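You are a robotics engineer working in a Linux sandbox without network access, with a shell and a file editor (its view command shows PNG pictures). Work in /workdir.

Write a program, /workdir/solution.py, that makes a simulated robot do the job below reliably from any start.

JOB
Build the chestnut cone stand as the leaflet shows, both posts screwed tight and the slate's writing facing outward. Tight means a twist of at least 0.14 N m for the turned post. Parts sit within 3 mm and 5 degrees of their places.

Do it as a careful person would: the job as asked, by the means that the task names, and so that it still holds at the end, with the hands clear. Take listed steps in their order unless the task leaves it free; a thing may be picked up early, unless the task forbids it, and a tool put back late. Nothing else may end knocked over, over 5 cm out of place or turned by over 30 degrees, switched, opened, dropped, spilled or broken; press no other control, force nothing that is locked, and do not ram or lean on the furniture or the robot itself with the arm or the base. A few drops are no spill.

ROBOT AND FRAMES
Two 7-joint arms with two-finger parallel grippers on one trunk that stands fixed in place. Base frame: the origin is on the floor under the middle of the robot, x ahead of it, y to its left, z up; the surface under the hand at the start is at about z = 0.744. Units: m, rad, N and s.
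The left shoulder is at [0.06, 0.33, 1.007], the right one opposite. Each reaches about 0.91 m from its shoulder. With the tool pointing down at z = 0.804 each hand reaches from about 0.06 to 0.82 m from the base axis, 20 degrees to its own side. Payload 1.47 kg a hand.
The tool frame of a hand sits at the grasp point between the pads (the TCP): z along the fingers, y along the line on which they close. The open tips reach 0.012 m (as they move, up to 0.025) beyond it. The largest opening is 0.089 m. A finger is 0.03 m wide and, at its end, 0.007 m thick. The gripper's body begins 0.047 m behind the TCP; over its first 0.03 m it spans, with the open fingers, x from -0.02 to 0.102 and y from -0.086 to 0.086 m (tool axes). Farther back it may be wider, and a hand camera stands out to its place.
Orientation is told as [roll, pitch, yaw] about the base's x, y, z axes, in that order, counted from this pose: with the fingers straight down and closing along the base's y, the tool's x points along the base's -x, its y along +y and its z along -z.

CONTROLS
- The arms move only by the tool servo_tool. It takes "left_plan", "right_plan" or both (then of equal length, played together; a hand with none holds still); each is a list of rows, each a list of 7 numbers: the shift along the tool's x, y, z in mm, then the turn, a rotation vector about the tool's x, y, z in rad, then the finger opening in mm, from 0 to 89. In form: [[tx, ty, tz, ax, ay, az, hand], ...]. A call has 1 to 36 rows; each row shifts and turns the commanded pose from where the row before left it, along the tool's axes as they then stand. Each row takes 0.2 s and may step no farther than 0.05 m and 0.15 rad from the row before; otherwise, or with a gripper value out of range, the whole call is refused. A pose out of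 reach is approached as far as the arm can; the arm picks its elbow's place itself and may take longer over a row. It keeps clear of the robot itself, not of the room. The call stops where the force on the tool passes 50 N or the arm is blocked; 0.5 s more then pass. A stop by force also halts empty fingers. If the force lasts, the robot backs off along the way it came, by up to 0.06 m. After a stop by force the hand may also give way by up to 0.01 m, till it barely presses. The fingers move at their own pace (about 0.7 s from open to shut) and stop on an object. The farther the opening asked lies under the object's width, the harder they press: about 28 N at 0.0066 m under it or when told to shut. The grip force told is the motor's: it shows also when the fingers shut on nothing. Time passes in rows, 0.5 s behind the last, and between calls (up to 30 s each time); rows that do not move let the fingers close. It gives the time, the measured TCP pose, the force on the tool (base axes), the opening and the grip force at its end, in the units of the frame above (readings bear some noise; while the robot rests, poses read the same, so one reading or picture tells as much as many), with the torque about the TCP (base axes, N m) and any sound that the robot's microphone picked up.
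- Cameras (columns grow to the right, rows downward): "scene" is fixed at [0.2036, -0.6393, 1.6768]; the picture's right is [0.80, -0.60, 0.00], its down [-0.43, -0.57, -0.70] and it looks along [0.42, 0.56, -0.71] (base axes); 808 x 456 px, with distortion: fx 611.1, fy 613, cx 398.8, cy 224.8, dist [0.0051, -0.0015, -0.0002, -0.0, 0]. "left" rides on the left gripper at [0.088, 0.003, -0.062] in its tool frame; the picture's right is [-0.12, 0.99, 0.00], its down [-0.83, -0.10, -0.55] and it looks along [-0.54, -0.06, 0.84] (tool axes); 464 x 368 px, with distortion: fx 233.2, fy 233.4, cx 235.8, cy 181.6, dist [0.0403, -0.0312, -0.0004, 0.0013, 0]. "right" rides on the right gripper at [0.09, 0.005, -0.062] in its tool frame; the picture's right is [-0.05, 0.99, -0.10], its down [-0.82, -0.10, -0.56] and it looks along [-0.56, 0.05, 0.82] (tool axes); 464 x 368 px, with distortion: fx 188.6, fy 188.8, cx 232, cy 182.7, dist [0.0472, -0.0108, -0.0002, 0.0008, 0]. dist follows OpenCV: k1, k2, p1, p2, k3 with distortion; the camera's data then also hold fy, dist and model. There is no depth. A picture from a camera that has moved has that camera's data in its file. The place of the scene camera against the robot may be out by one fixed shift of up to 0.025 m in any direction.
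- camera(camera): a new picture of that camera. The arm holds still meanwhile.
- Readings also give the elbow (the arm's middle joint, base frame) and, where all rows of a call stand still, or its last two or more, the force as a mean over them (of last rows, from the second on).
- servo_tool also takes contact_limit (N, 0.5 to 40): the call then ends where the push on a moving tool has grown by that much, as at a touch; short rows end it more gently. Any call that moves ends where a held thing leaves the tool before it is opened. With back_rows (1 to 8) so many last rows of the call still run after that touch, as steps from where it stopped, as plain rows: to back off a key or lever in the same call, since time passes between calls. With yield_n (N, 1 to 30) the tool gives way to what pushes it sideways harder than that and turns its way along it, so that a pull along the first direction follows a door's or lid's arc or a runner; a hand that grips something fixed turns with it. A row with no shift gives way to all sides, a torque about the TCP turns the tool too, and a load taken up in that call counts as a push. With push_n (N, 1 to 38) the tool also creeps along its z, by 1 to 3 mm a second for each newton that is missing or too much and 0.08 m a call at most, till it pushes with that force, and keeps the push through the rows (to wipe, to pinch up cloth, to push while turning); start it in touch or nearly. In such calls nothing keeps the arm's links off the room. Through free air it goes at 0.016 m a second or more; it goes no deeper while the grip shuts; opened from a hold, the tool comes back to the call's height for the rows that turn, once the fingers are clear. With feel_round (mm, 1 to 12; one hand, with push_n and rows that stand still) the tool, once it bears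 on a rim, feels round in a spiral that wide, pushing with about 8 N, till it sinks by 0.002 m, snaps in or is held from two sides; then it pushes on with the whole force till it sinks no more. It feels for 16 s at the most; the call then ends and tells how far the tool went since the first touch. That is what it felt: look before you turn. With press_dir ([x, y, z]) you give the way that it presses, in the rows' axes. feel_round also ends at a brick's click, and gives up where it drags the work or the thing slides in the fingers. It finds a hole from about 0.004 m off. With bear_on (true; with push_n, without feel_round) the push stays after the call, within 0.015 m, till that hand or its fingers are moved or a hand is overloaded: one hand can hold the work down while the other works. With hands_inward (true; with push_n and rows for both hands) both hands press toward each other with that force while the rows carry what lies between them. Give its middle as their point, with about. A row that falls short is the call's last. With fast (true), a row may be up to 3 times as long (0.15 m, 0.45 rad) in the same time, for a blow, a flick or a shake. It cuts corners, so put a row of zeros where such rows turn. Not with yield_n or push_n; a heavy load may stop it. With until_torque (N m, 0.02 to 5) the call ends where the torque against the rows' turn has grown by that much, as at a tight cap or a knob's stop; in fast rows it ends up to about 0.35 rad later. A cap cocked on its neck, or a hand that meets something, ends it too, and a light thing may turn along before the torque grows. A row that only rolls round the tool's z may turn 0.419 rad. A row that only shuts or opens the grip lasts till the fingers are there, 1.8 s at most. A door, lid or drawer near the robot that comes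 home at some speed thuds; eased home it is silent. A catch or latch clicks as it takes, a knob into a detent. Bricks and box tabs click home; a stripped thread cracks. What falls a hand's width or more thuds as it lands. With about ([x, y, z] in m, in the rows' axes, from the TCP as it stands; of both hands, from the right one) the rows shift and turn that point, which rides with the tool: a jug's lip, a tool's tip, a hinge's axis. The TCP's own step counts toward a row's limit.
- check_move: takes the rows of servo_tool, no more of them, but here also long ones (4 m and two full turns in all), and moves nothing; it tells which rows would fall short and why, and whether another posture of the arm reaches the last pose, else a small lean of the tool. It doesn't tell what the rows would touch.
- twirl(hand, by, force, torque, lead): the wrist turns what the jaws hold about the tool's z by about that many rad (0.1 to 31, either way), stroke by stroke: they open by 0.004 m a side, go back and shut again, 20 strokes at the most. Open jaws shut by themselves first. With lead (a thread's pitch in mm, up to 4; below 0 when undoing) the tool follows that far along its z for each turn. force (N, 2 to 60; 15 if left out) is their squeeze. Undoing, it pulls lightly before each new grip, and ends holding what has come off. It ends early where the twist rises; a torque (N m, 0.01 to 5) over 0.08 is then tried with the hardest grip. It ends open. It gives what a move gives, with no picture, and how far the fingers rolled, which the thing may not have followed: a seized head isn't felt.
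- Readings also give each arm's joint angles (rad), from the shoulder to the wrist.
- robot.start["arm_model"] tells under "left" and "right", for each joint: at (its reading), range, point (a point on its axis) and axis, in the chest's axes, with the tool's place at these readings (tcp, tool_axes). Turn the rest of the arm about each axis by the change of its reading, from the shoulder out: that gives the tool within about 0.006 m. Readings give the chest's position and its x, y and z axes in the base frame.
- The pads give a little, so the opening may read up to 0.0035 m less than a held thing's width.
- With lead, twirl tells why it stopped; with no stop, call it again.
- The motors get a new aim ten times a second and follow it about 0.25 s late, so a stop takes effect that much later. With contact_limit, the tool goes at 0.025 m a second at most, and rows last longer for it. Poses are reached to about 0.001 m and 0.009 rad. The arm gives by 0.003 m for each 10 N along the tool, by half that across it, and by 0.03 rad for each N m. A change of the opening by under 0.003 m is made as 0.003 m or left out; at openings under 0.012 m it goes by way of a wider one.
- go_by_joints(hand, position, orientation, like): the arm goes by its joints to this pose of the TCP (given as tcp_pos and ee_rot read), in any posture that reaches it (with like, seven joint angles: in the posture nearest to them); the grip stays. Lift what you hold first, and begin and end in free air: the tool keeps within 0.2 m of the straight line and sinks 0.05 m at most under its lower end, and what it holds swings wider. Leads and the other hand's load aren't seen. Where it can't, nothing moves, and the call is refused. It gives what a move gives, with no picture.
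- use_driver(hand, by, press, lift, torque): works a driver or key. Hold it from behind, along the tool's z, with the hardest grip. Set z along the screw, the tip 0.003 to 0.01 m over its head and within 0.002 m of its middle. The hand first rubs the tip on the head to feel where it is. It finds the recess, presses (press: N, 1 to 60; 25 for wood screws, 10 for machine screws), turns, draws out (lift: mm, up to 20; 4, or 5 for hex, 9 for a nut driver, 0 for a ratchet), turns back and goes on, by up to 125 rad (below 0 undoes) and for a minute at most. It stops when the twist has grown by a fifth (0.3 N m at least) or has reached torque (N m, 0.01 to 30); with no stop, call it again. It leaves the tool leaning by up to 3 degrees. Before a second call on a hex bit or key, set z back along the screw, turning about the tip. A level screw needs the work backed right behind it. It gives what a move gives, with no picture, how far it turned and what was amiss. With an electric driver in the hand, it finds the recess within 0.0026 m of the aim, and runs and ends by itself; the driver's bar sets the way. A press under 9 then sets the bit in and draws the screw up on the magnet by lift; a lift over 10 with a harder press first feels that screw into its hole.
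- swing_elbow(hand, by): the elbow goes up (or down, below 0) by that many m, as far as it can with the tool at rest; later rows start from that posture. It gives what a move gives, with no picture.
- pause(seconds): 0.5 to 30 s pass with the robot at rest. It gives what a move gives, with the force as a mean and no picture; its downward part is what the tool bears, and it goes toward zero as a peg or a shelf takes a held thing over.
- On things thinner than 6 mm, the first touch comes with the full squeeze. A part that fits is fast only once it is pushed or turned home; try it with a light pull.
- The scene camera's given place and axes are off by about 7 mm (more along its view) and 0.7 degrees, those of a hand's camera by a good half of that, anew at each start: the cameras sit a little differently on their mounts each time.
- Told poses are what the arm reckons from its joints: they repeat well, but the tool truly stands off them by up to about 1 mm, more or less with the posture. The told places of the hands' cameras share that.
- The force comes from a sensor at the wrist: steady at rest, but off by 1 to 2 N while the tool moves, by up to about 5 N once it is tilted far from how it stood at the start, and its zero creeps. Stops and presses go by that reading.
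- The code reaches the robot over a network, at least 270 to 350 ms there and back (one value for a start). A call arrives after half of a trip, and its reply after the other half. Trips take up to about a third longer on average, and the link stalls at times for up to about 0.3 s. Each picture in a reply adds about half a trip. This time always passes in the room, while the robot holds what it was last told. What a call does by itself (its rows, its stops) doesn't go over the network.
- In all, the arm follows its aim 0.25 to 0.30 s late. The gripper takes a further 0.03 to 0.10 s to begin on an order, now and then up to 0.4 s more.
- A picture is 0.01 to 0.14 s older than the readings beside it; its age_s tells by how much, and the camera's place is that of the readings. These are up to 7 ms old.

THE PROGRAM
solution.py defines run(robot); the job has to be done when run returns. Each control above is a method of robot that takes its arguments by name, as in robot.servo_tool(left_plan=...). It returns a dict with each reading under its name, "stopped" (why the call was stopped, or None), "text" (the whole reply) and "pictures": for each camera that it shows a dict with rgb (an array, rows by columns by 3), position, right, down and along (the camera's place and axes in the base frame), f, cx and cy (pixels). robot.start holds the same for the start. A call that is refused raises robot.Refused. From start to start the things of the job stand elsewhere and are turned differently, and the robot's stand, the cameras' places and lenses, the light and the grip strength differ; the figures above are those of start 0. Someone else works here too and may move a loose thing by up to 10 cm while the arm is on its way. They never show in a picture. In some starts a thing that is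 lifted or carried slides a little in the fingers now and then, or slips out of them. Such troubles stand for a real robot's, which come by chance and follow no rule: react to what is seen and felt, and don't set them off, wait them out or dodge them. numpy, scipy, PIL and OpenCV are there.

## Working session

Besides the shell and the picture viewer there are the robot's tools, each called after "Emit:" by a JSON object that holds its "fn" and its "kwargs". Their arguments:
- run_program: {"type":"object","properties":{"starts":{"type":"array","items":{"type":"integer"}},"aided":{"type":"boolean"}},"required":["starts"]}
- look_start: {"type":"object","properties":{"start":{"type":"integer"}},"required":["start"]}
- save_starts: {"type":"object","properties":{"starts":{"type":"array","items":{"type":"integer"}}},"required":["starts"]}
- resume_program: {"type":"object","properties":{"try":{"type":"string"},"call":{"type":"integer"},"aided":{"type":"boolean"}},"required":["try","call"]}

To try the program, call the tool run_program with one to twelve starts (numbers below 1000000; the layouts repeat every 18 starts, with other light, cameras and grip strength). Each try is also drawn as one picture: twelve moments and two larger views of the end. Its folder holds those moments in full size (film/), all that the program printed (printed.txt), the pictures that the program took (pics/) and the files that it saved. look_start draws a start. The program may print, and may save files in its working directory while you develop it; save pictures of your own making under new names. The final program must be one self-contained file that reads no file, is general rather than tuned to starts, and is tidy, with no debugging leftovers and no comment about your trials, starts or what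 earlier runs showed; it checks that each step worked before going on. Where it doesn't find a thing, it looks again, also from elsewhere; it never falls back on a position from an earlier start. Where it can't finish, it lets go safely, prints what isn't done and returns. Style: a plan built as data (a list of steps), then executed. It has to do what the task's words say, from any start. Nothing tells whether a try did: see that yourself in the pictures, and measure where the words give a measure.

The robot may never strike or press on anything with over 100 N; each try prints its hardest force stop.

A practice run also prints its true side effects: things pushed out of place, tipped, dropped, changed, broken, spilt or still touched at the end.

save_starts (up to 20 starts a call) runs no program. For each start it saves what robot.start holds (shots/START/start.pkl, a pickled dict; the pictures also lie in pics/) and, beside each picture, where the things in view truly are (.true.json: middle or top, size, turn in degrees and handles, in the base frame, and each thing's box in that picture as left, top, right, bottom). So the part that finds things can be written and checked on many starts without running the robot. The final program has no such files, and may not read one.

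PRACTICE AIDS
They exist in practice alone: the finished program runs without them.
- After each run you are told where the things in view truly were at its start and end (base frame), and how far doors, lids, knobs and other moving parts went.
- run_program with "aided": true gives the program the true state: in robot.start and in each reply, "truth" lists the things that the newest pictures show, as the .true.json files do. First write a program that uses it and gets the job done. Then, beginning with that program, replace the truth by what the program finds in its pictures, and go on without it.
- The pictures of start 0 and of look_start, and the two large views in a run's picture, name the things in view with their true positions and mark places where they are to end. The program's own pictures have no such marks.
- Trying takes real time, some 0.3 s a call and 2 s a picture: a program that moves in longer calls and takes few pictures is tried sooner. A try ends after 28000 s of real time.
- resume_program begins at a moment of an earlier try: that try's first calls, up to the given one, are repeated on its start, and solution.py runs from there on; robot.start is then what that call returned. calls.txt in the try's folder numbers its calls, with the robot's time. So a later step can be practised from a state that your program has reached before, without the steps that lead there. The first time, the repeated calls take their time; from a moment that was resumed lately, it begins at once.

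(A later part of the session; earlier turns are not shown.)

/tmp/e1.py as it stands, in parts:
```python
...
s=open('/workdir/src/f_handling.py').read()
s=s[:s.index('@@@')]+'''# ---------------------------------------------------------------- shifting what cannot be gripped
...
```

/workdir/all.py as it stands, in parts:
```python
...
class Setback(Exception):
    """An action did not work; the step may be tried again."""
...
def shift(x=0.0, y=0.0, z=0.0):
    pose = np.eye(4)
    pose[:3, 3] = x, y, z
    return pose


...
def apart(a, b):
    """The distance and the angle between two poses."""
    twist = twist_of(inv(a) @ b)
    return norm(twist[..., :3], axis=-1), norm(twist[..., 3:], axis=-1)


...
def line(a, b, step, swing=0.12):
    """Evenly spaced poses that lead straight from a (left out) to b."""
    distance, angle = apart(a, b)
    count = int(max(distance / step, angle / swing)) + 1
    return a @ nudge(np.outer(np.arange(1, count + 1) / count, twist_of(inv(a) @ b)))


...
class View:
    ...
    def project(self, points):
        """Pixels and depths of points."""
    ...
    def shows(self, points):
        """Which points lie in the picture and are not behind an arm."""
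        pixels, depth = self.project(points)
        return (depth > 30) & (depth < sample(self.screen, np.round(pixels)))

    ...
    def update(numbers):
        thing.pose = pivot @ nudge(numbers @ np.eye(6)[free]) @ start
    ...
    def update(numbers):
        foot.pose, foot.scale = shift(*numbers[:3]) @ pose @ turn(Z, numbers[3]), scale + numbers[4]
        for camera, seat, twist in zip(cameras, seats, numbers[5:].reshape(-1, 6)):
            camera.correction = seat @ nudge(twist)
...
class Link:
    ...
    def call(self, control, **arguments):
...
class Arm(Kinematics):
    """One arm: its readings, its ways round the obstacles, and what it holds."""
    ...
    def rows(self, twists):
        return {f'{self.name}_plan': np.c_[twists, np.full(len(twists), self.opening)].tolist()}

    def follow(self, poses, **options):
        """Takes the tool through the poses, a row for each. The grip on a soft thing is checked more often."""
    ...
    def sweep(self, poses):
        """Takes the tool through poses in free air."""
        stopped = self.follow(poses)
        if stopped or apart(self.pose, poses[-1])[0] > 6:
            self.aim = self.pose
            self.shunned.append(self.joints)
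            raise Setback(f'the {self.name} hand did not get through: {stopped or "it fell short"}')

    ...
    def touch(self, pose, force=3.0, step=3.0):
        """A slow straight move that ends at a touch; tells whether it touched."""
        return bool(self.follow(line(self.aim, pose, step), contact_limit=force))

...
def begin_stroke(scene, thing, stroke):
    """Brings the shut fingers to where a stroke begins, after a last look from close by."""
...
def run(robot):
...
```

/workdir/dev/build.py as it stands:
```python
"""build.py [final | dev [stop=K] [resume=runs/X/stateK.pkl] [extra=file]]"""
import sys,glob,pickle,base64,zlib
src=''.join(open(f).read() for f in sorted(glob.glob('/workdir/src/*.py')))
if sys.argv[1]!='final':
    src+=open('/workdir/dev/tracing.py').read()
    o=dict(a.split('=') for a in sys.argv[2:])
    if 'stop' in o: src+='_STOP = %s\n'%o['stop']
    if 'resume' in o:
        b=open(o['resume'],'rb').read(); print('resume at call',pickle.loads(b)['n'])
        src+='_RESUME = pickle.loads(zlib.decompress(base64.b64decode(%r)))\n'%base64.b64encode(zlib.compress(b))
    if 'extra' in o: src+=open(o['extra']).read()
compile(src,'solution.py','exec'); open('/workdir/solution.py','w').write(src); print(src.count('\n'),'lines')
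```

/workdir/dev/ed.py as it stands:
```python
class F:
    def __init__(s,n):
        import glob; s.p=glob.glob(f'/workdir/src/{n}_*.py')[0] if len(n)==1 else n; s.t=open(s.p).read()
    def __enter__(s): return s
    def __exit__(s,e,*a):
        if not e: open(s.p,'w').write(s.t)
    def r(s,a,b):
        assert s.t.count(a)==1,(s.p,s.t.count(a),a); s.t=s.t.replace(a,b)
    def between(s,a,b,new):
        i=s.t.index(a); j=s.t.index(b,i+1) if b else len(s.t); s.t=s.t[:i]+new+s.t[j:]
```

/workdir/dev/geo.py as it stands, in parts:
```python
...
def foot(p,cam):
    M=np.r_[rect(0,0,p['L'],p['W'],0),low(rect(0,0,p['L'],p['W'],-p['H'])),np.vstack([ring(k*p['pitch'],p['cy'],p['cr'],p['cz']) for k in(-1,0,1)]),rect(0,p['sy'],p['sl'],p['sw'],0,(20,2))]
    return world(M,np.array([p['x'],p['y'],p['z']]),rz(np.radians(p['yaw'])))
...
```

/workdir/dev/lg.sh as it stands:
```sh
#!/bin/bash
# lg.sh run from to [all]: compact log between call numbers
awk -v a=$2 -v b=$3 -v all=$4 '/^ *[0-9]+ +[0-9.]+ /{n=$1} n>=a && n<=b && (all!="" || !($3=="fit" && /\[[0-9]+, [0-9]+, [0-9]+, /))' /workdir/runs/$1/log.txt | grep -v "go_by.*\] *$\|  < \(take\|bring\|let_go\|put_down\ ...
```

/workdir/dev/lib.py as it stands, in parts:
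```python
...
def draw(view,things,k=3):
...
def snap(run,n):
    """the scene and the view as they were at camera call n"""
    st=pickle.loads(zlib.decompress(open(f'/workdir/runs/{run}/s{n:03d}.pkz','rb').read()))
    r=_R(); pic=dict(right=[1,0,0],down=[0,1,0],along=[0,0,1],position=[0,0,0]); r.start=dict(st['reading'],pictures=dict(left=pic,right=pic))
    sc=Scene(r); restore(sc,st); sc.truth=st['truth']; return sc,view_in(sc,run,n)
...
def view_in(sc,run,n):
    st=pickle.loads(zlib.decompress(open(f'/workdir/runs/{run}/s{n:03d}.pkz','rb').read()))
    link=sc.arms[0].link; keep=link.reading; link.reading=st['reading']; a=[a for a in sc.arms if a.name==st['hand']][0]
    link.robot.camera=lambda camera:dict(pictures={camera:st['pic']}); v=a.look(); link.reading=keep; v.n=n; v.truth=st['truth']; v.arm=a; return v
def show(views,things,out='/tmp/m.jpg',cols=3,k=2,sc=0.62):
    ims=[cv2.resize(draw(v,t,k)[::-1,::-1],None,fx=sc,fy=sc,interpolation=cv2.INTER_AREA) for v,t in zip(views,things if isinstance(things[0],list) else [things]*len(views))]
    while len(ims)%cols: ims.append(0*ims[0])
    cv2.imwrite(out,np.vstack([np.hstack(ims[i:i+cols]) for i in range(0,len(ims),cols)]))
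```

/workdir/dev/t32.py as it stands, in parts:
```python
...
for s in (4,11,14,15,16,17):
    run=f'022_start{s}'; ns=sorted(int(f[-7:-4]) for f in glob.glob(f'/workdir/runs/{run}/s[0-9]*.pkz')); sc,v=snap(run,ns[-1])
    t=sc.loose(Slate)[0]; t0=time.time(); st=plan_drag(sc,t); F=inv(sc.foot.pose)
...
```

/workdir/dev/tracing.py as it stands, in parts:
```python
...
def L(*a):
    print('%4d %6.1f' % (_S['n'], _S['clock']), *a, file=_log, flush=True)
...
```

```bash
cd /workdir/dev; cat > /tmp/e3.py <<'E'
from ed import F
with F('f') as f:
    f.r('''def begin_stroke(scene, thing, stroke):
    """Brings the shut fingers to where a stroke begins, after a last look from close by."""''','''def begin_stroke(scene, thing, stroke, play):
    """Brings the shut fingers to within the play of where a stroke begins, after a last look from close by."""''')
    f.r("arm.touch(tool, force=5) and apart(arm.pose, tool)[0] > 4:\n        raise Setback(f'the fingers did not get to","arm.touch(tool) and apart(arm.pose, tool)[0] > play:\n        raise Setback(f'the fingers did not get to")
    f.r('''    begin_stroke(scene, thing, stroke)
    arm.touch(shift(z=-10) @ arm.aim, force=2, step=1)
    arm.follow(line(arm.aim, stroke.way @ arm.aim, 2), push_n=5.0, press_dir=(-arm.aim[Z, :3]).tolist())
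''','''    begin_stroke(scene, thing, stroke, play=25)
    poses = np.concatenate([[arm.aim] * 5, line(arm.aim, stroke.way @ arm.aim, 1.5)])
    arm.follow(poses, push_n=5.0, press_dir=(-arm.aim[Z, :3]).tolist())
''')
with F('g') as f:
    f.r('begin_stroke(scene, scene.foot, stroke)','begin_stroke(scene, scene.foot, stroke, play=4)')
    f.r('ATTEMPTS = 6','ATTEMPTS = 9')
E
PYTHONPATH=. python3 /tmp/e3.py; cd ..; for f in runs/01[4-9]*/log.txt runs/02[0-2]*/log.txt; do grep -n "slipped out" $f | awk -F: '{split($2,a," "); if (a[1]!=p) print $1; p=a[1]}' | while read n; do echo "$(dirname $f | cut -c6-) $(sed -n "${n}p" $f | awk '{print $6,$8}') $(head -$n $f | tail -8 | grep -c INJECT) $(head -$n $f | grep servo | tail -3 | sed -e 's/.*servo . \([0-9]*\).*-> \(\[[^]]*\]\).*/\1\2/' -e 's/\.[0-9]*//g' -e 's/  */ /g' | tr '\n' ' ')"; done; done
```

```text
014_start0 put_down part 0 9[ 464 -140 918] 5[ 519 -276 887] 2[ 519 -279 885] 
014_start0 bring part 0 5[ 519 -276 887] 2[ 519 -279 885] 4[ 515 -286 906] 
014_start0 take part 0 12[ 527 -275 865] 1[ 527 -275 866] 9[ 527 -275 934] 
014_start10 take part 0 12[420 23 850 ] 1[420 23 850] 9[421 23 920] 
014_start10 bring part 0 1[406 25 849] 9[406 22 917] 3[409 27 906] 
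014_start10 bring part 0 1[396 27 849] 9[396 24 917 ] 3[398 31 909 ] 
014_start10 take part 0 12[384 32 849] 1[384 32 849] 9[384 33 920] 
014_start13 take part 0 12[ 758 -299 775] 1[ 758 -299 775] 9[ 759 -299 814] 
014_start16 take part 0 12[ 682 -244 779 ] 1[ 682 -243 779] 9[ 682 -243 829] 
014_start16 bring part 0 1[722 419 779] 9[722 419 849] 34[717 309 901] 
014_start16 bring part 0 9[762 199 849] 36[ 629 -34 1039] 5[ 630 -52 1033] 
014_start6 bring part 0 9[ 490 -144 917 ] 5[ 493 -144 906] 12[ 473 -258 897] 
014_start9 take part 0 12[387 7 856] 1[386 7 856] 9[388 7 928 ] 
015_start0 take rail 0 14[763 -57 773] 1[765 -57 778] 9[763 -57 816] 
015_start12 bring post 0 1[ 473 -517 773] 9[ 473 -517 843] 20[ 446 -294 859] 
015_start5 bring post 0 3[429 284 809] 7[428 285 802] 18[426 286 873 ] 
015_start8 take rail 0 14[726 -60 767] 1[727 -60 768] 9[726 -60 777] 
017_start3 bring cone 0 18[735 219 873] 1[735 219 874 ] 1[735 219 874 ] 
017_start3 bring slate 0 1[711 396 796] 8[710 396 856] 36[ 644 296 1024] 
020_start12 take post 0 14[ 417 -456 773] 1[ 417 -456 773] 8[ 418 -456 824] 
020_start13 take cone 0 8[ 449 -136 820] 1[ 449 -136 820] 1[ 449 -136 820] 
020_start3 bring post 0 1[ 543 -488 766] 8[ 543 -487 827 ] 36[ 551 -369 833] 
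020_start5 take post 0 14[466 -45 776] 1[466 -44 777] 8[467 -44 837] 
020_start7 lower post 0 27[570 181 853] 2[569 181 854 ] 16[570 181 801] 
020_start7 bring cone 0 8[727 386 836] 1[727 386 836] 1[727 386 836] 
020_start9 take cone 0 8[725 232 837] 1[725 232 837] 1[725 232 837] 
020_start9 take cone 0 8[ 833 -295 840] 1[ 833 -295 840] 1[ 833 -295 840] 
022_start11 bring slate 1 10[622 29 848] 3[623 30 848] 1[623 30 848] 
022_start14 bring slate 1 27[ 691 -216 868] 3[ 691 -216 868 ] 1[ 691 -216 868 ] 
022_start15 bring slate 1 30[ 585 -119 853] 3[ 585 -119 853] 1[ 585 -119 853] 
022_start16 take post 0 14[ 580 -270 779] 1[ 580 -270 779] 8[ 580 -270 810] 
022_start16 bring post 0 1[ 591 -268 778] 8[ 591 -268 838] 36[ 588 -258 840 ] 
022_start16 take rail 0 14[ 784 -207 775] 1[ 783 -207 775] 8[ 783 -207 805] 
022_start16 bring cone 0 18[727 404 850] 1[727 404 851 ] 1[727 404 851 ] 
022_start16 bring slate 1 5[560 82 862] 3[560 82 862] 1[560 82 862] 
022_start17 bring post 0 1[ 712 -366 777] 8[ 712 -365 837] 36[ 635 -321 852] 
022_start17 take cone 0 8[774 335 835] 1[774 335 835] 1[774 335 835] 
022_start17 bring cone 0 18[707 139 886] 1[707 139 886] 1[707 139 886] 
022_start17 bring slate 1 15[ 630 -149 1040] 3[ 631 -149 1041 ] 1[ 631 -149 1040] 
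022_start2 bring slate 1 33[ 632 -103 854 ] 3[ 632 -103 853] 1[ 632 -103 853] 
022_start4 bring slate 1 16[577 134 847] 3[577 134 846] 1[577 134 846] 
022_start9 take cone 0 8[742 410 839] 1[742 410 839 ] 1[742 410 839 ] 
022_start9 bring slate 1 34[611 156 865] 3[611 156 865] 1[611 156 865] 
```

```bash
cd /workdir; cat > dev/x3.py <<'E'

# practice only: open the fingers once during a carry, to exercise the recovery
_DROP = {}
_lowroad = Arm.low_road
def _tlow(self, poses, onward):
    poses, onward = _lowroad(self, poses, onward)
    if not _DROP:
        g = np.random.default_rng(int(self.scene.foot.scale * 1e6))
        _DROP.update({k: [int(g.integers(n)), int(g.choice([1, 1, 8, 16, 25, 40]))] for k, n in (('post', 4), ('rail', 1), ('cone', 3), ('slate', 1))})
    d = _DROP[self.held.name]; d[0] -= 1
    if d[0] == -1:
        k = min(d[1], len(poses))
        print('INJECT', self.held.name, k, len(poses)); L('INJECT', self.held.name, k, len(poses))
        self.sweep(poses[:k])
        o = self.opening; self.opening = min(89, self.width + 12); self.link.call('servo_tool', **self.rows(np.zeros((3, 6)))); self.opening = o
        self.follow(self.aim[None])
        return poses[k - 1:], onward
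    return poses, onward
Arm.low_road = _tlow
_rs = right_slate
def right_slate(scene, arm):
    keep = scene.foot.pose
    if not _DROP.get('lean') and int(scene.foot.scale * 1e6) % 3 == 0:
        _DROP['lean'] = 1; scene.foot.pose = keep @ shift(0, -7); print('INJECT lean')
    _rs(scene, arm); scene.foot.pose = keep
E
cat > dev/x5.py <<'E'

_print = print
def print(*a, **k):
    if 'file' not in k: a = [str(x).replace('stand the slate in the slot, its writing outward', 'slate').replace(' slipped out of the fingers', ' SLIP').replace('screw in the ', '').replace('set in the ', '').replace('lay the rail on the posts', 'rail') for x in a]
    _print(*a, **k)
E
cat dev/x5.py >> dev/tracing.py; python3 dev/build.py dev extra=dev/x3.py
```

```text
2362 lines
```

Emit:
{"fn": "run_program", "kwargs": {"starts": [36,37,39,41,42,43,44,46,48,49], "aided": true}}

```text
start 36: the program ran to its end; ended at 1883 s after 820 calls; force stops 0; side effects: none; picture: runs/031_start36/film.png
truly, at the start (base frame, m): marble foot middle [0.563, -0.015, 0.761], turned -133.0 degrees; holed rail middle [0.832, -0.015, 0.751], turned 95.0 degrees; paper cone middle [0.73, 0.222, 0.76], turned 78.0 degrees; paper cone middle [0.736, 0.307, 0.76], turned 88.0 degrees; paper cone middle [0.712, 0.391, 0.76], turned 106.0 degrees; price slate middle [0.829, -0.302, 0.782], turned 88.0 degrees; turned post middle [0.677, -0.335, 0.757], turned 129.0 degrees; turned post middle [0.555, -0.313, 0.757], turned 163.0 degrees
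truly, at the end (base frame, m): marble foot middle [0.562, -0.015, 0.761], turned -133.0 degrees; holed rail middle [0.574, -0.026, 0.866], turned 47.0 degrees; paper cone middle [0.632, 0.037, 0.846], turned 2.0 degrees; paper cone middle [0.515, -0.088, 0.846], turned 92.0 degrees; paper cone middle [0.573, -0.025, 0.846], turned 92.0 degrees; price slate middle [0.783, -0.315, 0.757], turned 88.0 degrees; turned post middle [0.47, -0.137, 0.825], turned 130.0 degrees; turned post middle [0.678, 0.086, 0.825], turned 0.0 degrees
second post: the post is not where it was
INJECT post 16 53
second post: the post SLIP
INJECT rail 16 32
rail: the rail SLIP
rail: the rail did not go where it was slid
rail: the rail is not where it was
rail: the rail did not come into reach
rail: the rail did not come into reach
INJECT cone 1 64
first cone: the cone SLIP
INJECT slate 1 138
slate: the slate SLIP
Not done: slate; look the stand over

start 37: the program ran to its end; ended at 1361 s after 513 calls; force stops 0; side effects: cone slate was dropped, not set down; picture: runs/031_start37/film.png
truly, at the start (base frame, m): marble foot middle [0.476, 0.117, 0.746], turned -27.0 degrees; holed rail middle [0.748, 0.066, 0.737], turned -80.0 degrees; paper cone middle [0.641, 0.295, 0.745], turned 114.0 degrees; paper cone middle [0.635, 0.388, 0.745], turned 100.0 degrees; paper cone middle [0.74, -0.289, 0.745], turned -165.0 degrees; price slate middle [0.619, 0.492, 0.764], turned 2.0 degrees; turned post middle [0.54, -0.067, 0.743], turned 53.0 degrees; turned post middle [0.484, -0.177, 0.743], turned -137.0 degrees
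truly, at the end (base frame, m): marble foot middle [0.476, 0.118, 0.746], turned -27.0 degrees; holed rail middle [0.483, 0.13, 0.838], turned -27.0 degrees; paper cone middle [0.416, 0.164, 0.821], turned 32.0 degrees; paper cone middle [0.483, 0.129, 0.821], turned 3.0 degrees; paper cone middle [0.547, 0.096, 0.821], turned -162.0 degrees; price slate middle [0.627, 0.491, 0.769], turned 1.0 degrees; turned post middle [0.602, 0.069, 0.802], turned 3.0 degrees; turned post middle [0.364, 0.192, 0.802], turned 177.0 degrees
INJECT post 19 19
first post: the post did not come tight
INJECT rail 25 67
rail: the rail SLIP
INJECT cone 40 74
first cone: the cone SLIP
first cone: the left hand did not get through: stopped in row 1 (left hand): the held thing left the tool; the commanded pose is now the measured one
INJECT slate 1 109
slate: the slate SLIP
slate: the slate holder is not where it was
slate: the slate holder is not where it was
slate: the slate holder is not where it was
slate: the slate holder is not where it was
slate: the slate holder is not where it was
slate: the slate holder is not where it was
slate: the slate holder is not where it was
slate: the slate holder is not where it was
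Not done: slate; look the stand over

start 39: the program ran to its end; ended at 1654 s after 687 calls; force stops 0; side effects: none; picture: runs/031_start39/film.png
truly, at the start (base frame, m): marble foot middle [0.546, -0.049, 0.75], turned -138.0 degrees; holed rail middle [0.797, -0.119, 0.741], turned 87.0 degrees; paper cone middle [0.684, 0.2, 0.749], turned 108.0 degrees; paper cone middle [0.701, -0.367, 0.749], turned 153.0 degrees; paper cone middle [0.697, 0.3, 0.749], turned -82.0 degrees; price slate middle [0.713, 0.396, 0.769], turned -175.0 degrees; turned post middle [0.546, -0.5, 0.747], turned 97.0 degrees; turned post middle [0.559, -0.292, 0.747], turned 133.0 degrees; slate holder middle [0.713, 0.396, 0.743], turned 5.0 degrees
truly, at the end (base frame, m): marble foot middle [0.545, -0.048, 0.75], turned -138.0 degrees; holed rail middle [0.554, -0.058, 0.843], turned -138.0 degrees; paper cone middle [0.555, -0.059, 0.826], turned 158.0 degrees; paper cone middle [0.513, -0.717, 0.75], turned 169.0 degrees; paper cone middle [0.61, -0.008, 0.826], turned -3.0 degrees; price slate middle [0.713, 0.396, 0.769], turned -175.0 degrees; turned post middle [0.454, -0.149, 0.807], turned -35.0 degrees; turned post middle [0.655, 0.032, 0.807], turned -124.0 degrees
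INJECT post 1 10
first post: the post SLIP
rail: the fingers did not close on the rail
INJECT rail 8 51
rail: the rail SLIP
INJECT cone 25 60
second cone: the cone SLIP
third cone: no cone was found
third cone: no cone was found
third cone: no cone was found
third cone: no cone was found
third cone: no cone was found
third cone: no cone was found
third cone: no cone was found
third cone: no cone was found
third cone: no cone was found
Not done: third cone; slate; look the stand over

start 41: the program ran to its end; ended at 1688 s after 679 calls; force stops 0; side effects: none; picture: runs/031_start41/film.png
truly, at the start (base frame, m): marble foot middle [0.617, 0.105, 0.76], turned -63.0 degrees; holed rail middle [0.836, 0.041, 0.751], turned 83.0 degrees; paper cone middle [0.679, 0.32, 0.76], turned 78.0 degrees; paper cone middle [0.686, 0.521, 0.76], turned 83.0 degrees; paper cone middle [0.765, -0.289, 0.76], turned 11.0 degrees; price slate middle [0.69, 0.39, 0.779], turned -176.0 degrees; turned post middle [0.597, -0.248, 0.757], turned -87.0 degrees; turned post middle [0.864, -0.181, 0.757], turned 51.0 degrees; slate holder middle [0.69, 0.39, 0.753], turned 4.0 degrees
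truly, at the end (base frame, m): marble foot middle [0.601, 0.098, 0.76], turned -62.0 degrees; holed rail middle [0.614, 0.104, 0.856], turned 118.0 degrees; paper cone middle [0.578, 0.172, 0.838], turned -168.0 degrees; paper cone middle [0.648, 0.038, 0.837], turned -17.0 degrees; paper cone middle [0.615, 0.105, 0.837], turned 73.0 degrees; price slate middle [0.683, 0.379, 0.789], turned -172.0 degrees; turned post middle [0.549, 0.226, 0.818], turned 92.0 degrees
INJECT post 40 67
first post: the post SLIP
INJECT rail 1 28
rail: the rail SLIP
INJECT cone 40 70
first cone: the cone SLIP
INJECT slate 8 196
slate: the slate SLIP
slate: no slate was found
slate: no slate was found
slate: no slate was found
slate: no slate was found
slate: no slate was found
slate: no slate was found
slate: no slate was found
slate: no slate was found
Not done: slate; look the stand over

start 42: the program ran to its end; ended at 1536 s after 569 calls; force stops 0; side effects: none; picture: runs/031_start42/film.png
truly, at the start (base frame, m): marble foot middle [0.595, -0.037, 0.76], turned 52.0 degrees; holed rail middle [0.751, -0.117, 0.75], turned 76.0 degrees; paper cone middle [0.729, 0.195, 0.759], turned 94.0 degrees; paper cone middle [0.699, 0.279, 0.759], turned 88.0 degrees; paper cone middle [0.721, 0.373, 0.759], turned 95.0 degrees; price slate middle [0.809, -0.38, 0.78], turned 113.0 degrees; turned post middle [0.683, -0.367, 0.756], turned 179.0 degrees; turned post middle [0.546, -0.356, 0.756], turned -64.0 degrees
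truly, at the end (base frame, m): marble foot middle [0.595, -0.037, 0.76], turned 52.0 degrees; holed rail middle [0.583, -0.028, 0.859], turned 52.0 degrees; paper cone middle [0.533, -0.09, 0.84], turned 68.0 degrees; paper cone middle [0.633, 0.036, 0.84], turned -83.0 degrees; paper cone middle [0.584, -0.027, 0.84], turned 97.0 degrees; price slate middle [0.626, -0.062, 0.788], turned 52.0 degrees; turned post middle [0.672, 0.086, 0.82], turned 82.0 degrees; turned post middle [0.495, -0.142, 0.82], turned -103.0 degrees
INJECT post 1 19
first post: the post SLIP
INJECT rail 1 30
rail: the rail SLIP
INJECT cone 8 64
first cone: the cone SLIP
INJECT slate 33 33
slate: the slate SLIP
INJECT lean
slate: the slate does not sit in its place
The stand is built.

start 43: the program ran to its end; ended at 821 s after 343 calls; force stops 0; side effects: cone post was dropped, not set down; picture: runs/031_start43/film.png
truly, at the start (base frame, m): marble foot middle [0.685, -0.004, 0.76], turned -78.0 degrees; holed rail middle [0.856, 0.087, 0.75], turned -91.0 degrees; paper cone middle [0.676, 0.288, 0.76], turned 101.0 degrees; paper cone middle [0.67, 0.38, 0.76], turned 95.0 degrees; paper cone middle [0.672, 0.493, 0.76], turned 82.0 degrees; price slate middle [0.856, -0.177, 0.78], turned 96.0 degrees; turned post middle [0.612, -0.222, 0.757], turned -170.0 degrees; turned post middle [0.566, -0.349, 0.757], turned -71.0 degrees; slate holder middle [0.856, -0.177, 0.752], turned -84.0 degrees
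truly, at the end (base frame, m): marble foot middle [0.685, -0.004, 0.76], turned -78.0 degrees; holed rail middle [0.856, 0.087, 0.75], turned -91.0 degrees; paper cone middle [0.676, 0.288, 0.76], turned 101.0 degrees; paper cone middle [0.67, 0.38, 0.76], turned 95.0 degrees; paper cone middle [0.672, 0.493, 0.76], turned 82.0 degrees; price slate middle [0.856, -0.177, 0.78], turned 96.0 degrees; turned post middle [0.539, -0.161, 0.796], turned 52.0 degrees; turned post middle [0.669, 0.14, 0.821], turned 90.0 degrees
INJECT post 1 26
second post: the post SLIP
second post: no post was found
second post: no post was found
second post: no post was found
second post: no post was found
second post: no post was found
second post: no post was found
second post: no post was found
second post: no post was found
Not done: second post; rail; first cone; second cone; third cone; slate; look the stand over

start 44: the program ran to its end; ended at 891 s after 325 calls; force stops 0; side effects: none; picture: runs/031_start44/film.png
truly, at the start (base frame, m): marble foot middle [0.496, -0.111, 0.755], turned -170.0 degrees; holed rail middle [0.731, -0.021, 0.745], turned 90.0 degrees; paper cone middle [0.708, 0.38, 0.754], turned -87.0 degrees; paper cone middle [0.688, 0.302, 0.754], turned 72.0 degrees; paper cone middle [0.654, -0.32, 0.754], turned 5.0 degrees; price slate middle [0.712, 0.223, 0.775], turned -25.0 degrees; turned post middle [0.483, -0.441, 0.751], turned 82.0 degrees; turned post middle [0.484, -0.316, 0.751], turned -179.0 degrees; slate holder middle [0.712, 0.223, 0.747], turned 155.0 degrees
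truly, at the end (base frame, m): marble foot middle [0.496, -0.111, 0.755], turned -170.0 degrees; holed rail middle [0.687, -0.146, 0.761], turned 96.0 degrees; paper cone middle [0.708, 0.38, 0.754], turned -87.0 degrees; paper cone middle [0.688, 0.302, 0.754], turned 72.0 degrees; paper cone middle [0.654, -0.32, 0.754], turned 5.0 degrees; price slate middle [0.712, 0.223, 0.775], turned -25.0 degrees; turned post middle [0.641, -0.102, 0.815], turned -111.0 degrees
INJECT post 8 57
second post: the post SLIP
INJECT rail 16 61
rail: the rail SLIP
rail: the rail did not go where it was slid
rail: the rail is not where it was
rail: the rail cannot be brought into reach
rail: the rail cannot be brought into reach
rail: the rail cannot be brought into reach
rail: the rail cannot be brought into reach
rail: the rail cannot be brought into reach
rail: the rail cannot be brought into reach
Not done: rail; first cone; second cone; third cone; slate; look the stand over

start 46: the program ran to its end; ended at 2163 s after 760 calls; force stops 0; side effects: none; picture: runs/031_start46/film.png
truly, at the start (base frame, m): marble foot middle [0.573, -0.018, 0.754], turned -10.0 degrees; holed rail middle [0.865, -0.074, 0.743], turned -92.0 degrees; paper cone middle [0.725, 0.17, 0.753], turned 87.0 degrees; paper cone middle [0.715, 0.264, 0.753], turned 89.0 degrees; paper cone middle [0.717, 0.337, 0.753], turned 110.0 degrees; price slate middle [0.83, -0.44, 0.775], turned 101.0 degrees; turned post middle [0.555, -0.26, 0.75], turned -41.0 degrees; turned post middle [0.673, -0.251, 0.75], turned -179.0 degrees
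truly, at the end (base frame, m): marble foot middle [0.525, -0.011, 0.754], turned -11.0 degrees; holed rail middle [0.528, 0.005, 0.862], turned -11.0 degrees; paper cone middle [0.529, 0.004, 0.841], turned -10.0 degrees; paper cone middle [0.442, 0.022, 0.841], turned -25.0 degrees; paper cone middle [0.613, -0.012, 0.841], turned 4.0 degrees; price slate middle [0.693, -0.305, 0.74], turned 92.0 degrees; turned post middle [0.374, 0.034, 0.819], turned 135.0 degrees; turned post middle [0.681, -0.024, 0.819], turned 102.0 degrees
INJECT post 24 24
first post: the post did not come tight
INJECT rail 25 54
rail: the rail SLIP
first cone: the cone is not where it was
INJECT cone 25 73
first cone: the cone SLIP
INJECT slate 25 71
slate: the slate SLIP
slate: the writing on the slate could not be seen
slate: the writing on the slate could not be seen
slate: the writing on the slate could not be seen
slate: the writing on the slate could not be seen
slate: the writing on the slate could not be seen
slate: the writing on the slate could not be seen
slate: the writing on the slate could not be seen
slate: the writing on the slate could not be seen
Not done: slate; look the stand over

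start 48: the program ran to its end; ended at 1497 s after 617 calls; force stops 0; side effects: none; picture: runs/031_start48/film.png
truly, at the start (base frame, m): marble foot middle [0.566, -0.109, 0.758], turned 149.0 degrees; holed rail middle [0.819, -0.147, 0.747], turned 84.0 degrees; paper cone middle [0.669, 0.082, 0.757], turned 90.0 degrees; paper cone middle [0.69, 0.198, 0.757], turned 101.0 degrees; paper cone middle [0.691, 0.288, 0.757], turned 105.0 degrees; price slate middle [0.698, -0.511, 0.779], turned 104.0 degrees; turned post middle [0.584, -0.389, 0.754], turned -4.0 degrees; turned post middle [0.464, -0.521, 0.754], turned 28.0 degrees
truly, at the end (base frame, m): marble foot middle [0.566, -0.109, 0.758], turned 149.0 degrees; holed rail middle [0.559, -0.123, 0.863], turned 149.0 degrees; paper cone middle [0.485, -0.079, 0.843], turned -31.0 degrees; paper cone middle [0.559, -0.122, 0.843], turned -31.0 degrees; paper cone middle [0.63, -0.165, 0.843], turned -16.0 degrees; price slate middle [0.692, -0.512, 0.779], turned 104.0 degrees; turned post middle [0.689, -0.2, 0.822], turned -11.0 degrees; turned post middle [0.427, -0.045, 0.822], turned -24.0 degrees
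second post: the post is not where it was
INJECT post 1 19
second post: the post SLIP
INJECT rail 1 51
rail: the rail SLIP
INJECT cone 8 137
third cone: the cone SLIP
INJECT slate 1 118
slate: the slate SLIP
slate: no slate was found
slate: no slate was found
slate: no slate was found
slate: no slate was found
slate: no slate was found
slate: no slate was found
slate: no slate was found
slate: no slate was found
Not done: slate; look the stand over

start 49: the program ran to its end; ended at 1334 s after 519 calls; force stops 0; side effects: none; picture: runs/031_start49/film.png
truly, at the start (base frame, m): marble foot middle [0.643, 0.058, 0.759], turned 37.0 degrees; holed rail middle [0.847, 0.164, 0.75], turned 91.0 degrees; paper cone middle [0.702, 0.272, 0.758], turned 103.0 degrees; paper cone middle [0.697, 0.351, 0.758], turned 96.0 degrees; paper cone middle [0.686, 0.446, 0.758], turned 102.0 degrees; price slate middle [0.831, -0.299, 0.778], turned 101.0 degrees; turned post middle [0.653, -0.228, 0.756], turned -162.0 degrees; turned post middle [0.759, -0.305, 0.756], turned 91.0 degrees
truly, at the end (base frame, m): marble foot middle [0.63, 0.073, 0.759], turned 37.0 degrees; holed rail middle [0.622, 0.084, 0.852], turned 37.0 degrees; paper cone middle [0.623, 0.083, 0.835], turned 83.0 degrees; paper cone middle [0.561, 0.039, 0.835], turned 98.0 degrees; paper cone middle [0.682, 0.13, 0.835], turned -8.0 degrees; price slate middle [0.653, 0.044, 0.786], turned 37.0 degrees; turned post middle [0.514, 0.002, 0.816], turned -19.0 degrees; turned post middle [0.729, 0.166, 0.816], turned -68.0 degrees
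INJECT post 8 58
second post: the post SLIP
second post: the post SLIP
INJECT rail 25 40
rail: the rail SLIP
INJECT cone 1 68
first cone: the cone SLIP
INJECT slate 25 29
slate: the slate SLIP
INJECT lean
slate: the slate does not sit in its place
The stand is built.
```

```bash
cd /workdir/dev; export OMP_NUM_THREADS=1; cat > at.py <<'E'
"""at.py run:x,y,z[:n] ... : two best views of a point among the last 14 (up to n), cropped"""
from lib import *
ims=[]
for arg in sys.argv[1:]:
    run,p,*n=arg.split(':'); p=np.array(eval(p),float)
    ns=sorted(int(f.split('/')[-1][1:-4]) for f in glob.glob(f'/workdir/runs/{run}/s[0-9]*.pkz')); ns=[k for k in ns if not n or k<=int(n[0])]
    sc,v=snap(run,ns[-1]); views=[view_in(sc,run,n) for n in ns[-12:]]
    tr=min((x for v in views for x in v.truth or []),key=lambda t:norm(1000*np.array(t['centre'])-p)); print(run,ns[-1],tr)
    vs=sorted((v for v in views if v.shows(p[None])[0]),key=lambda v:norm(v.eye-p)); vs=[vs[0]]+([v for v in vs if norm(v.eye-vs[0].eye)>100] or vs)[:1]
    for v in vs:
        k=3 if norm(v.eye-p)>300 else 2
        im=draw(v,sc.things,k); c=np.int32(v.project(p[None])[0][0]*k); im=np.pad(im,((300,300),(300,300),(0,0)))[c[1]+140:c[1]+460,c[0]+130:c[0]+470][::-1,::-1].copy(); cv2.putText(im,run[9:]+' '+str(v.n),(3,14),0,.5,(255,255,0)); ims.append(im)
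while len(ims)%4: ims.append(0*ims[0])
cv2.imwrite('/tmp/m.jpg',np.vstack([np.hstack(ims[i:i+4]) for i in range(0,len(ims),4)]))
E
python3 at.py 031_start36:783,-315,757 031_start37:627,491,769 031_start41:683,379,789 031_start43:539,-161,796 031_start44:687,-146,761 031_start46:693,-305,740 031_start48:692,-512,779 031_start39:513,-717,750
```

```text
031_start36 819 {'name': 'price slate', 'centre': [0.783, -0.315, 0.757], 'size': [0.137, 0.007, 0.063], 'yaw': 88.0, 'tilt': 108, 'foot_top_z': [0.744, 0.771]}
031_start37 512 {'name': 'price slate', 'centre': [0.627, 0.491, 0.769], 'size': [0.12, 0.006, 0.055], 'yaw': 1.0, 'tilt': 5, 'foot_top_z': [0.737, 0.802]}
031_start41 678 {'name': 'price slate', 'centre': [0.683, 0.379, 0.789], 'size': [0.124, 0.007, 0.057], 'yaw': -172.0, 'tilt': 0, 'foot_top_z': [0.76, 0.817]}
031_start43 342 {'name': 'turned post', 'centre': [0.539, -0.161, 0.796], 'size': [0.026, 0.026, 0.103], 'yaw': 52.0, 'tilt': 0, 'foot_top_z': [0.744, 0.847]}
031_start44 324 {'name': 'holed rail', 'centre': [0.687, -0.146, 0.761], 'size': [0.329, 0.058, 0.012], 'yaw': 96.0, 'tilt': 36, 'foot_top_z': [0.739, 0.783]}
031_start46 754 {'name': 'price slate', 'centre': [0.694, -0.306, 0.74], 'size': [0.14, 0.008, 0.065], 'yaw': 92.0, 'tilt': 90, 'foot_top_z': [0.736, 0.744]}
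031_start48 616 {'name': 'price slate', 'centre': [0.692, -0.512, 0.779], 'size': [0.137, 0.007, 0.063], 'yaw': 104.0, 'tilt': 11, 'foot_top_z': [0.747, 0.811]}
031_start39 686 {'name': 'paper cone', 'centre': [0.513, -0.717, 0.75], 'size': [0.054, 0.054, 0.149], 'yaw': 169.0, 'tilt': 80, 'foot_top_z': [0.705, 0.795]}
```

View /tmp/m.jpg

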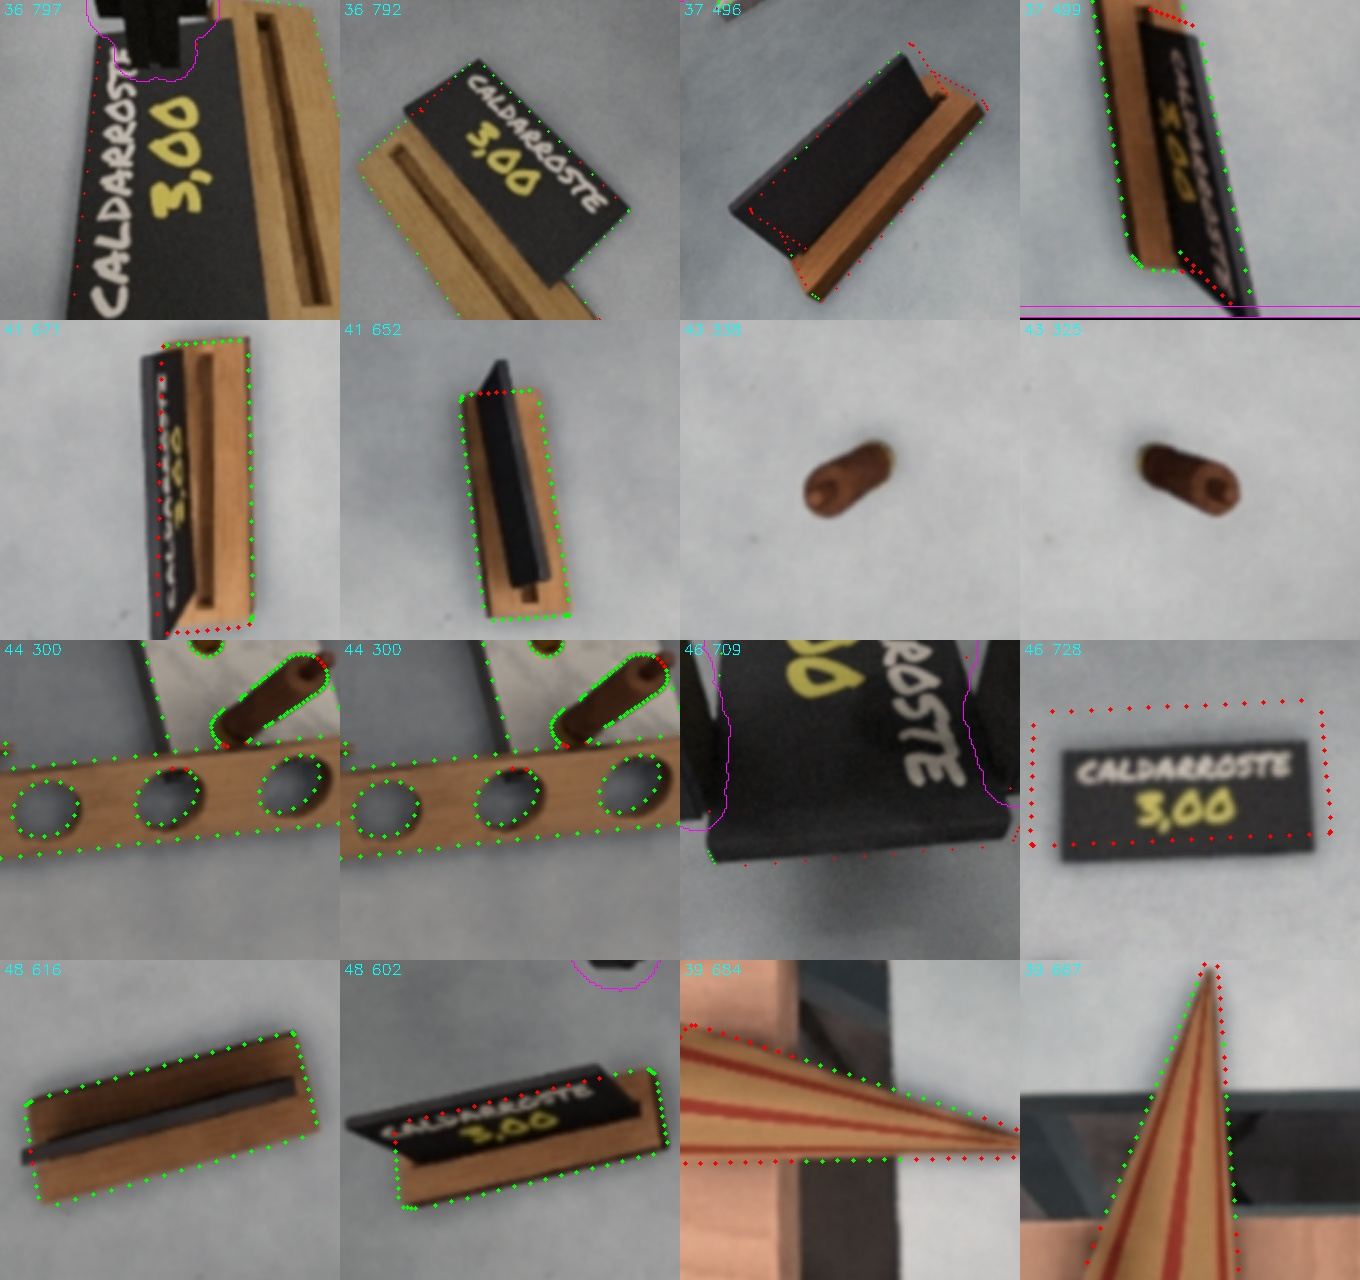

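```bash
cd /workdir; n=$(grep -n "INJECT slate" runs/031_start36/log.txt | cut -d: -f2 | awk '{print $1}'); bash dev/lg.sh 031_start36 $n 999 | grep "slate@\|push_n\|short\|TOUCH\|holder@" | sed "s/'press_dir[^}]*//" | head -24; echo; n=$(grep "INJECT slate" runs/031_start46/log.txt | awk '{print $1}'); bash dev/lg.sh 031_start46 $n 999 | grep -v "^ [cprf]" | head -50 | tail -40
```

```text
 slate holder@[828.7 -300.4 753.5] rpy[0. 0. 87.4] err [2.72 2.63 0.49]
 slate@[781.4 -314.3 757.6] rpy[110. -1. -88.9] err [-0.57 -0.27 -1.43]
 613 fit slate@[782.1 -314.9 757.6] rpy[110. -1. -88.8] [613] share 0.92/46 moved [0.7 -0.6 0. ] 0.1° err [0.14 -0.9 -1.43]
 614 short of [-0.4 -0.3 -0.3]
 615 r 36{'push_n': 5.0, } -> [732. -315.8 768.9] w0.0 g22.5 F[0.6 1.2 1.3] 
 slate holder@[828.7 -300.4 753.5] rpy[0. 0. 87.4] err [1.72 2.63 0.49]
 slate@[779.2 -315.5 748.8] rpy[90. 0. -92.2] err [1.17 -0.46 -9.24]
 635 fit slate@[778.3 -316.5 748.8] rpy[90. 0. -92.4] [635] share 0.83/27 moved [-0.8 -1.1 0. ] 0.2° err [0.34 -1.53 -9.24]
 636 r 19c3.0 -> [779.2 -314.7 787.8] w0.0 g20.0 F[0. 0.4 0.2] @19 TOUCH
 636 short of [0. 0.4 6.5]
 637 r 36{'push_n': 5.0, } -> [735.3 -316.4 768.7] w0.0 g19.8 F[3.2 0.5 4.3] 
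 slate holder@[828.7 -300.4 753.5] rpy[0. 0. 87.4] err [1.72 2.63 0.49]
 slate@[779.8 -315.8 748.8] rpy[90. 0. -92.4] err [1.8 -0.8 -9.24]
 656 fit slate@[778.8 -316.4 748.8] rpy[90. 0. -92.5] [656] share 0.82/26 moved [-1. -0.6 0. ] 0.1° err [0.76 -1.38 -9.24]
 657 r 19c3.0 -> [774.1 -315.7 785.9] w0.0 g20.1 F[-0.2 0.6 0.2] @19 TOUCH
 657 short of [-0.6 -0.5 4.1]
 658 r 36{'push_n': 5.0, } -> [732.1 -316.5 769.1] w0.0 g20.0 F[3. 0.7 4.2] 
 slate holder@[828.7 -300.4 753.5] rpy[0. 0. 87.4] err [-0.28 2.63 0.49]
 slate@[778.8 -314.9 755.9] rpy[110.2 0. -92.3] err [-0.23 0.07 -2.14]
 681 fit slate@[779.6 -315.7 755.9] rpy[110.2 0. -92.3] [681] share 0.89/44 moved [0.9 -0.8 0. ] 0.1° err [0.62 -0.72 -2.14]
 682 short of [0.5 0.5 0.1]
 683 r 35{'push_n': 5.0, } -> [731.8 -315.3 768.9] w0.0 g23.3 F[3.3 0.2 4.8] 
 slate holder@[828.7 -300.4 753.5] rpy[0. 0. 87.4] err [-0.28 2.63 0.49]
 slate@[779.6 -315.1 755.9] rpy[110. 0.2 -92.3] err [-0.38 -0.13 -2.1 ]

 409 r 1 -> [425. -281.2 1057.4] w88.8 g0.0 F[0.5 1.1 -0.2] 
 413 < Scene.relearn scale 1.078 table 737.3
 slate holder@[831.1 -441.3 745.9] rpy[0. 0. -78.7] err [3.1 -0.34 0.94]
 slate@[694. -312.4 741.1] rpy[90. 0. 93.1] err [0.99 -0.43 1.09]
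 413 > hold_slate_up
 414 r 1 -> [715.2 -280.6 1057.8] w80.9 g0.1 F[0.5 0.8 0.1] 
 416 fit slate@[693.8 -312.4 741.1] rpy[90. 0. 93.3] [416] share 0.96/54 moved [-0.2 -0. 0. ] 0.2° err [0.77 -0.44 1.09]
 417 r 2 -> [691. -267.7 813.6] w80.9 g0.1 F[0.8 1. -0.2] 
 418 r 14c5 -> [691.5 -267.7 759.2] w80.9 g0.1 F[0.3 1. 0.1] 
 418 short of [0.3 -0.5 0.5]
 419 r 1 -> [691.4 -267.8 759.2] w64.7 g27.9 F[0.8 1.1 -0.1] 
 420 r 8 -> [691.4 -267.9 819.3] w64.7 g28.2 F[0.1 0.9 -2. ] 
 421 r 36 -> [592.8 -252. 838.1] w64.7 g27.9 F[0.3 1.1 -1.6] 
 422 r 36 -> [491. -234.8 857. ] w64.7 g27.8 F[0.2 0.9 -1.8] 
 423 r 36 -> [389.3 -219. 874.3] w64.7 g27.9 F[0.1 1. -2. ] 
 424 r 1 -> [389.6 -218.9 874.3] w64.7 g27.7 F[0.2 1.1 -2.2] 
 424 > writing_on
 427 fit slate@[419.4 -180.2 874.3] rpy[-0. -0.1 -149.9] [427] share 0.90/50 moved [0.2 0.6 0. ] 0.0° err [0.41 -0.23 0.26]
 427 < writing_on 0
 427 > writing_on
 432 fit slate@[419.3 -180.6 874.3] rpy[-0. -0.1 -149.7] [432] share 0.85/38 moved [-0.1 -0.3 0. ] 0.2° err [0.27 -0.57 0.26]
 432 < writing_on None
 432 ! SETBACK in hold_slate_up the writing on the slate could not be seen
 432 STEP 8 stand the slate in the slot, its writing outward
 432 > free_hands
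 432 > put_back
 435 r 36 -> [481.4 -233.6 858. ] w64.7 g27.6 F[-0.1 0.9 -1.8] 
 436 r 36 -> [575.8 -248.8 841. ] w64.7 g28.3 F[0.3 0.9 -1.8] 
 437 r 36 -> [670.2 -264.1 824.1] w64.7 g27.8 F[0.3 1.2 -1.3] 
 438 r 9 -> [690.9 -268.3 819.7] w64.7 g28.0 F[0.4 0.9 -1.9] 
 439 fit slate@[693.6 -313.5 800.7] rpy[89.5 -0.1 93. ] [439] share 0.94/33 moved [0.2 -0.5 -0.9] 0.1° err [0.6 -0.46 -0.33]
 439 < check_hold hold [-45.21 -32.2 19.04 -1.57 -0. 0. ] err [0.6 -0.46 -0.33]
 440 r 2 -> [690.4 -267.2 819.8] w64.7 g27.7 F[0.4 0.9 -1.9] 
 441 r 19c3.0 -> [691. -267.4 759.3] w64.7 g27.8 F[0.1 0.7 -1.6] @17 TOUCH
 441 short of [-0.2 -0.1 13.7]
 441 > let_go
 442 r 1 -> [691.2 -267.4 759.7] w72.0 g0.0 F[0.1 0.8 0. ] 
 443 r 6 -> [690.5 -267.9 815.3] w72.5 g0.1 F[0.2 1. -0.3] 
 443 < put_back 
 445 > Scene.relearn
```

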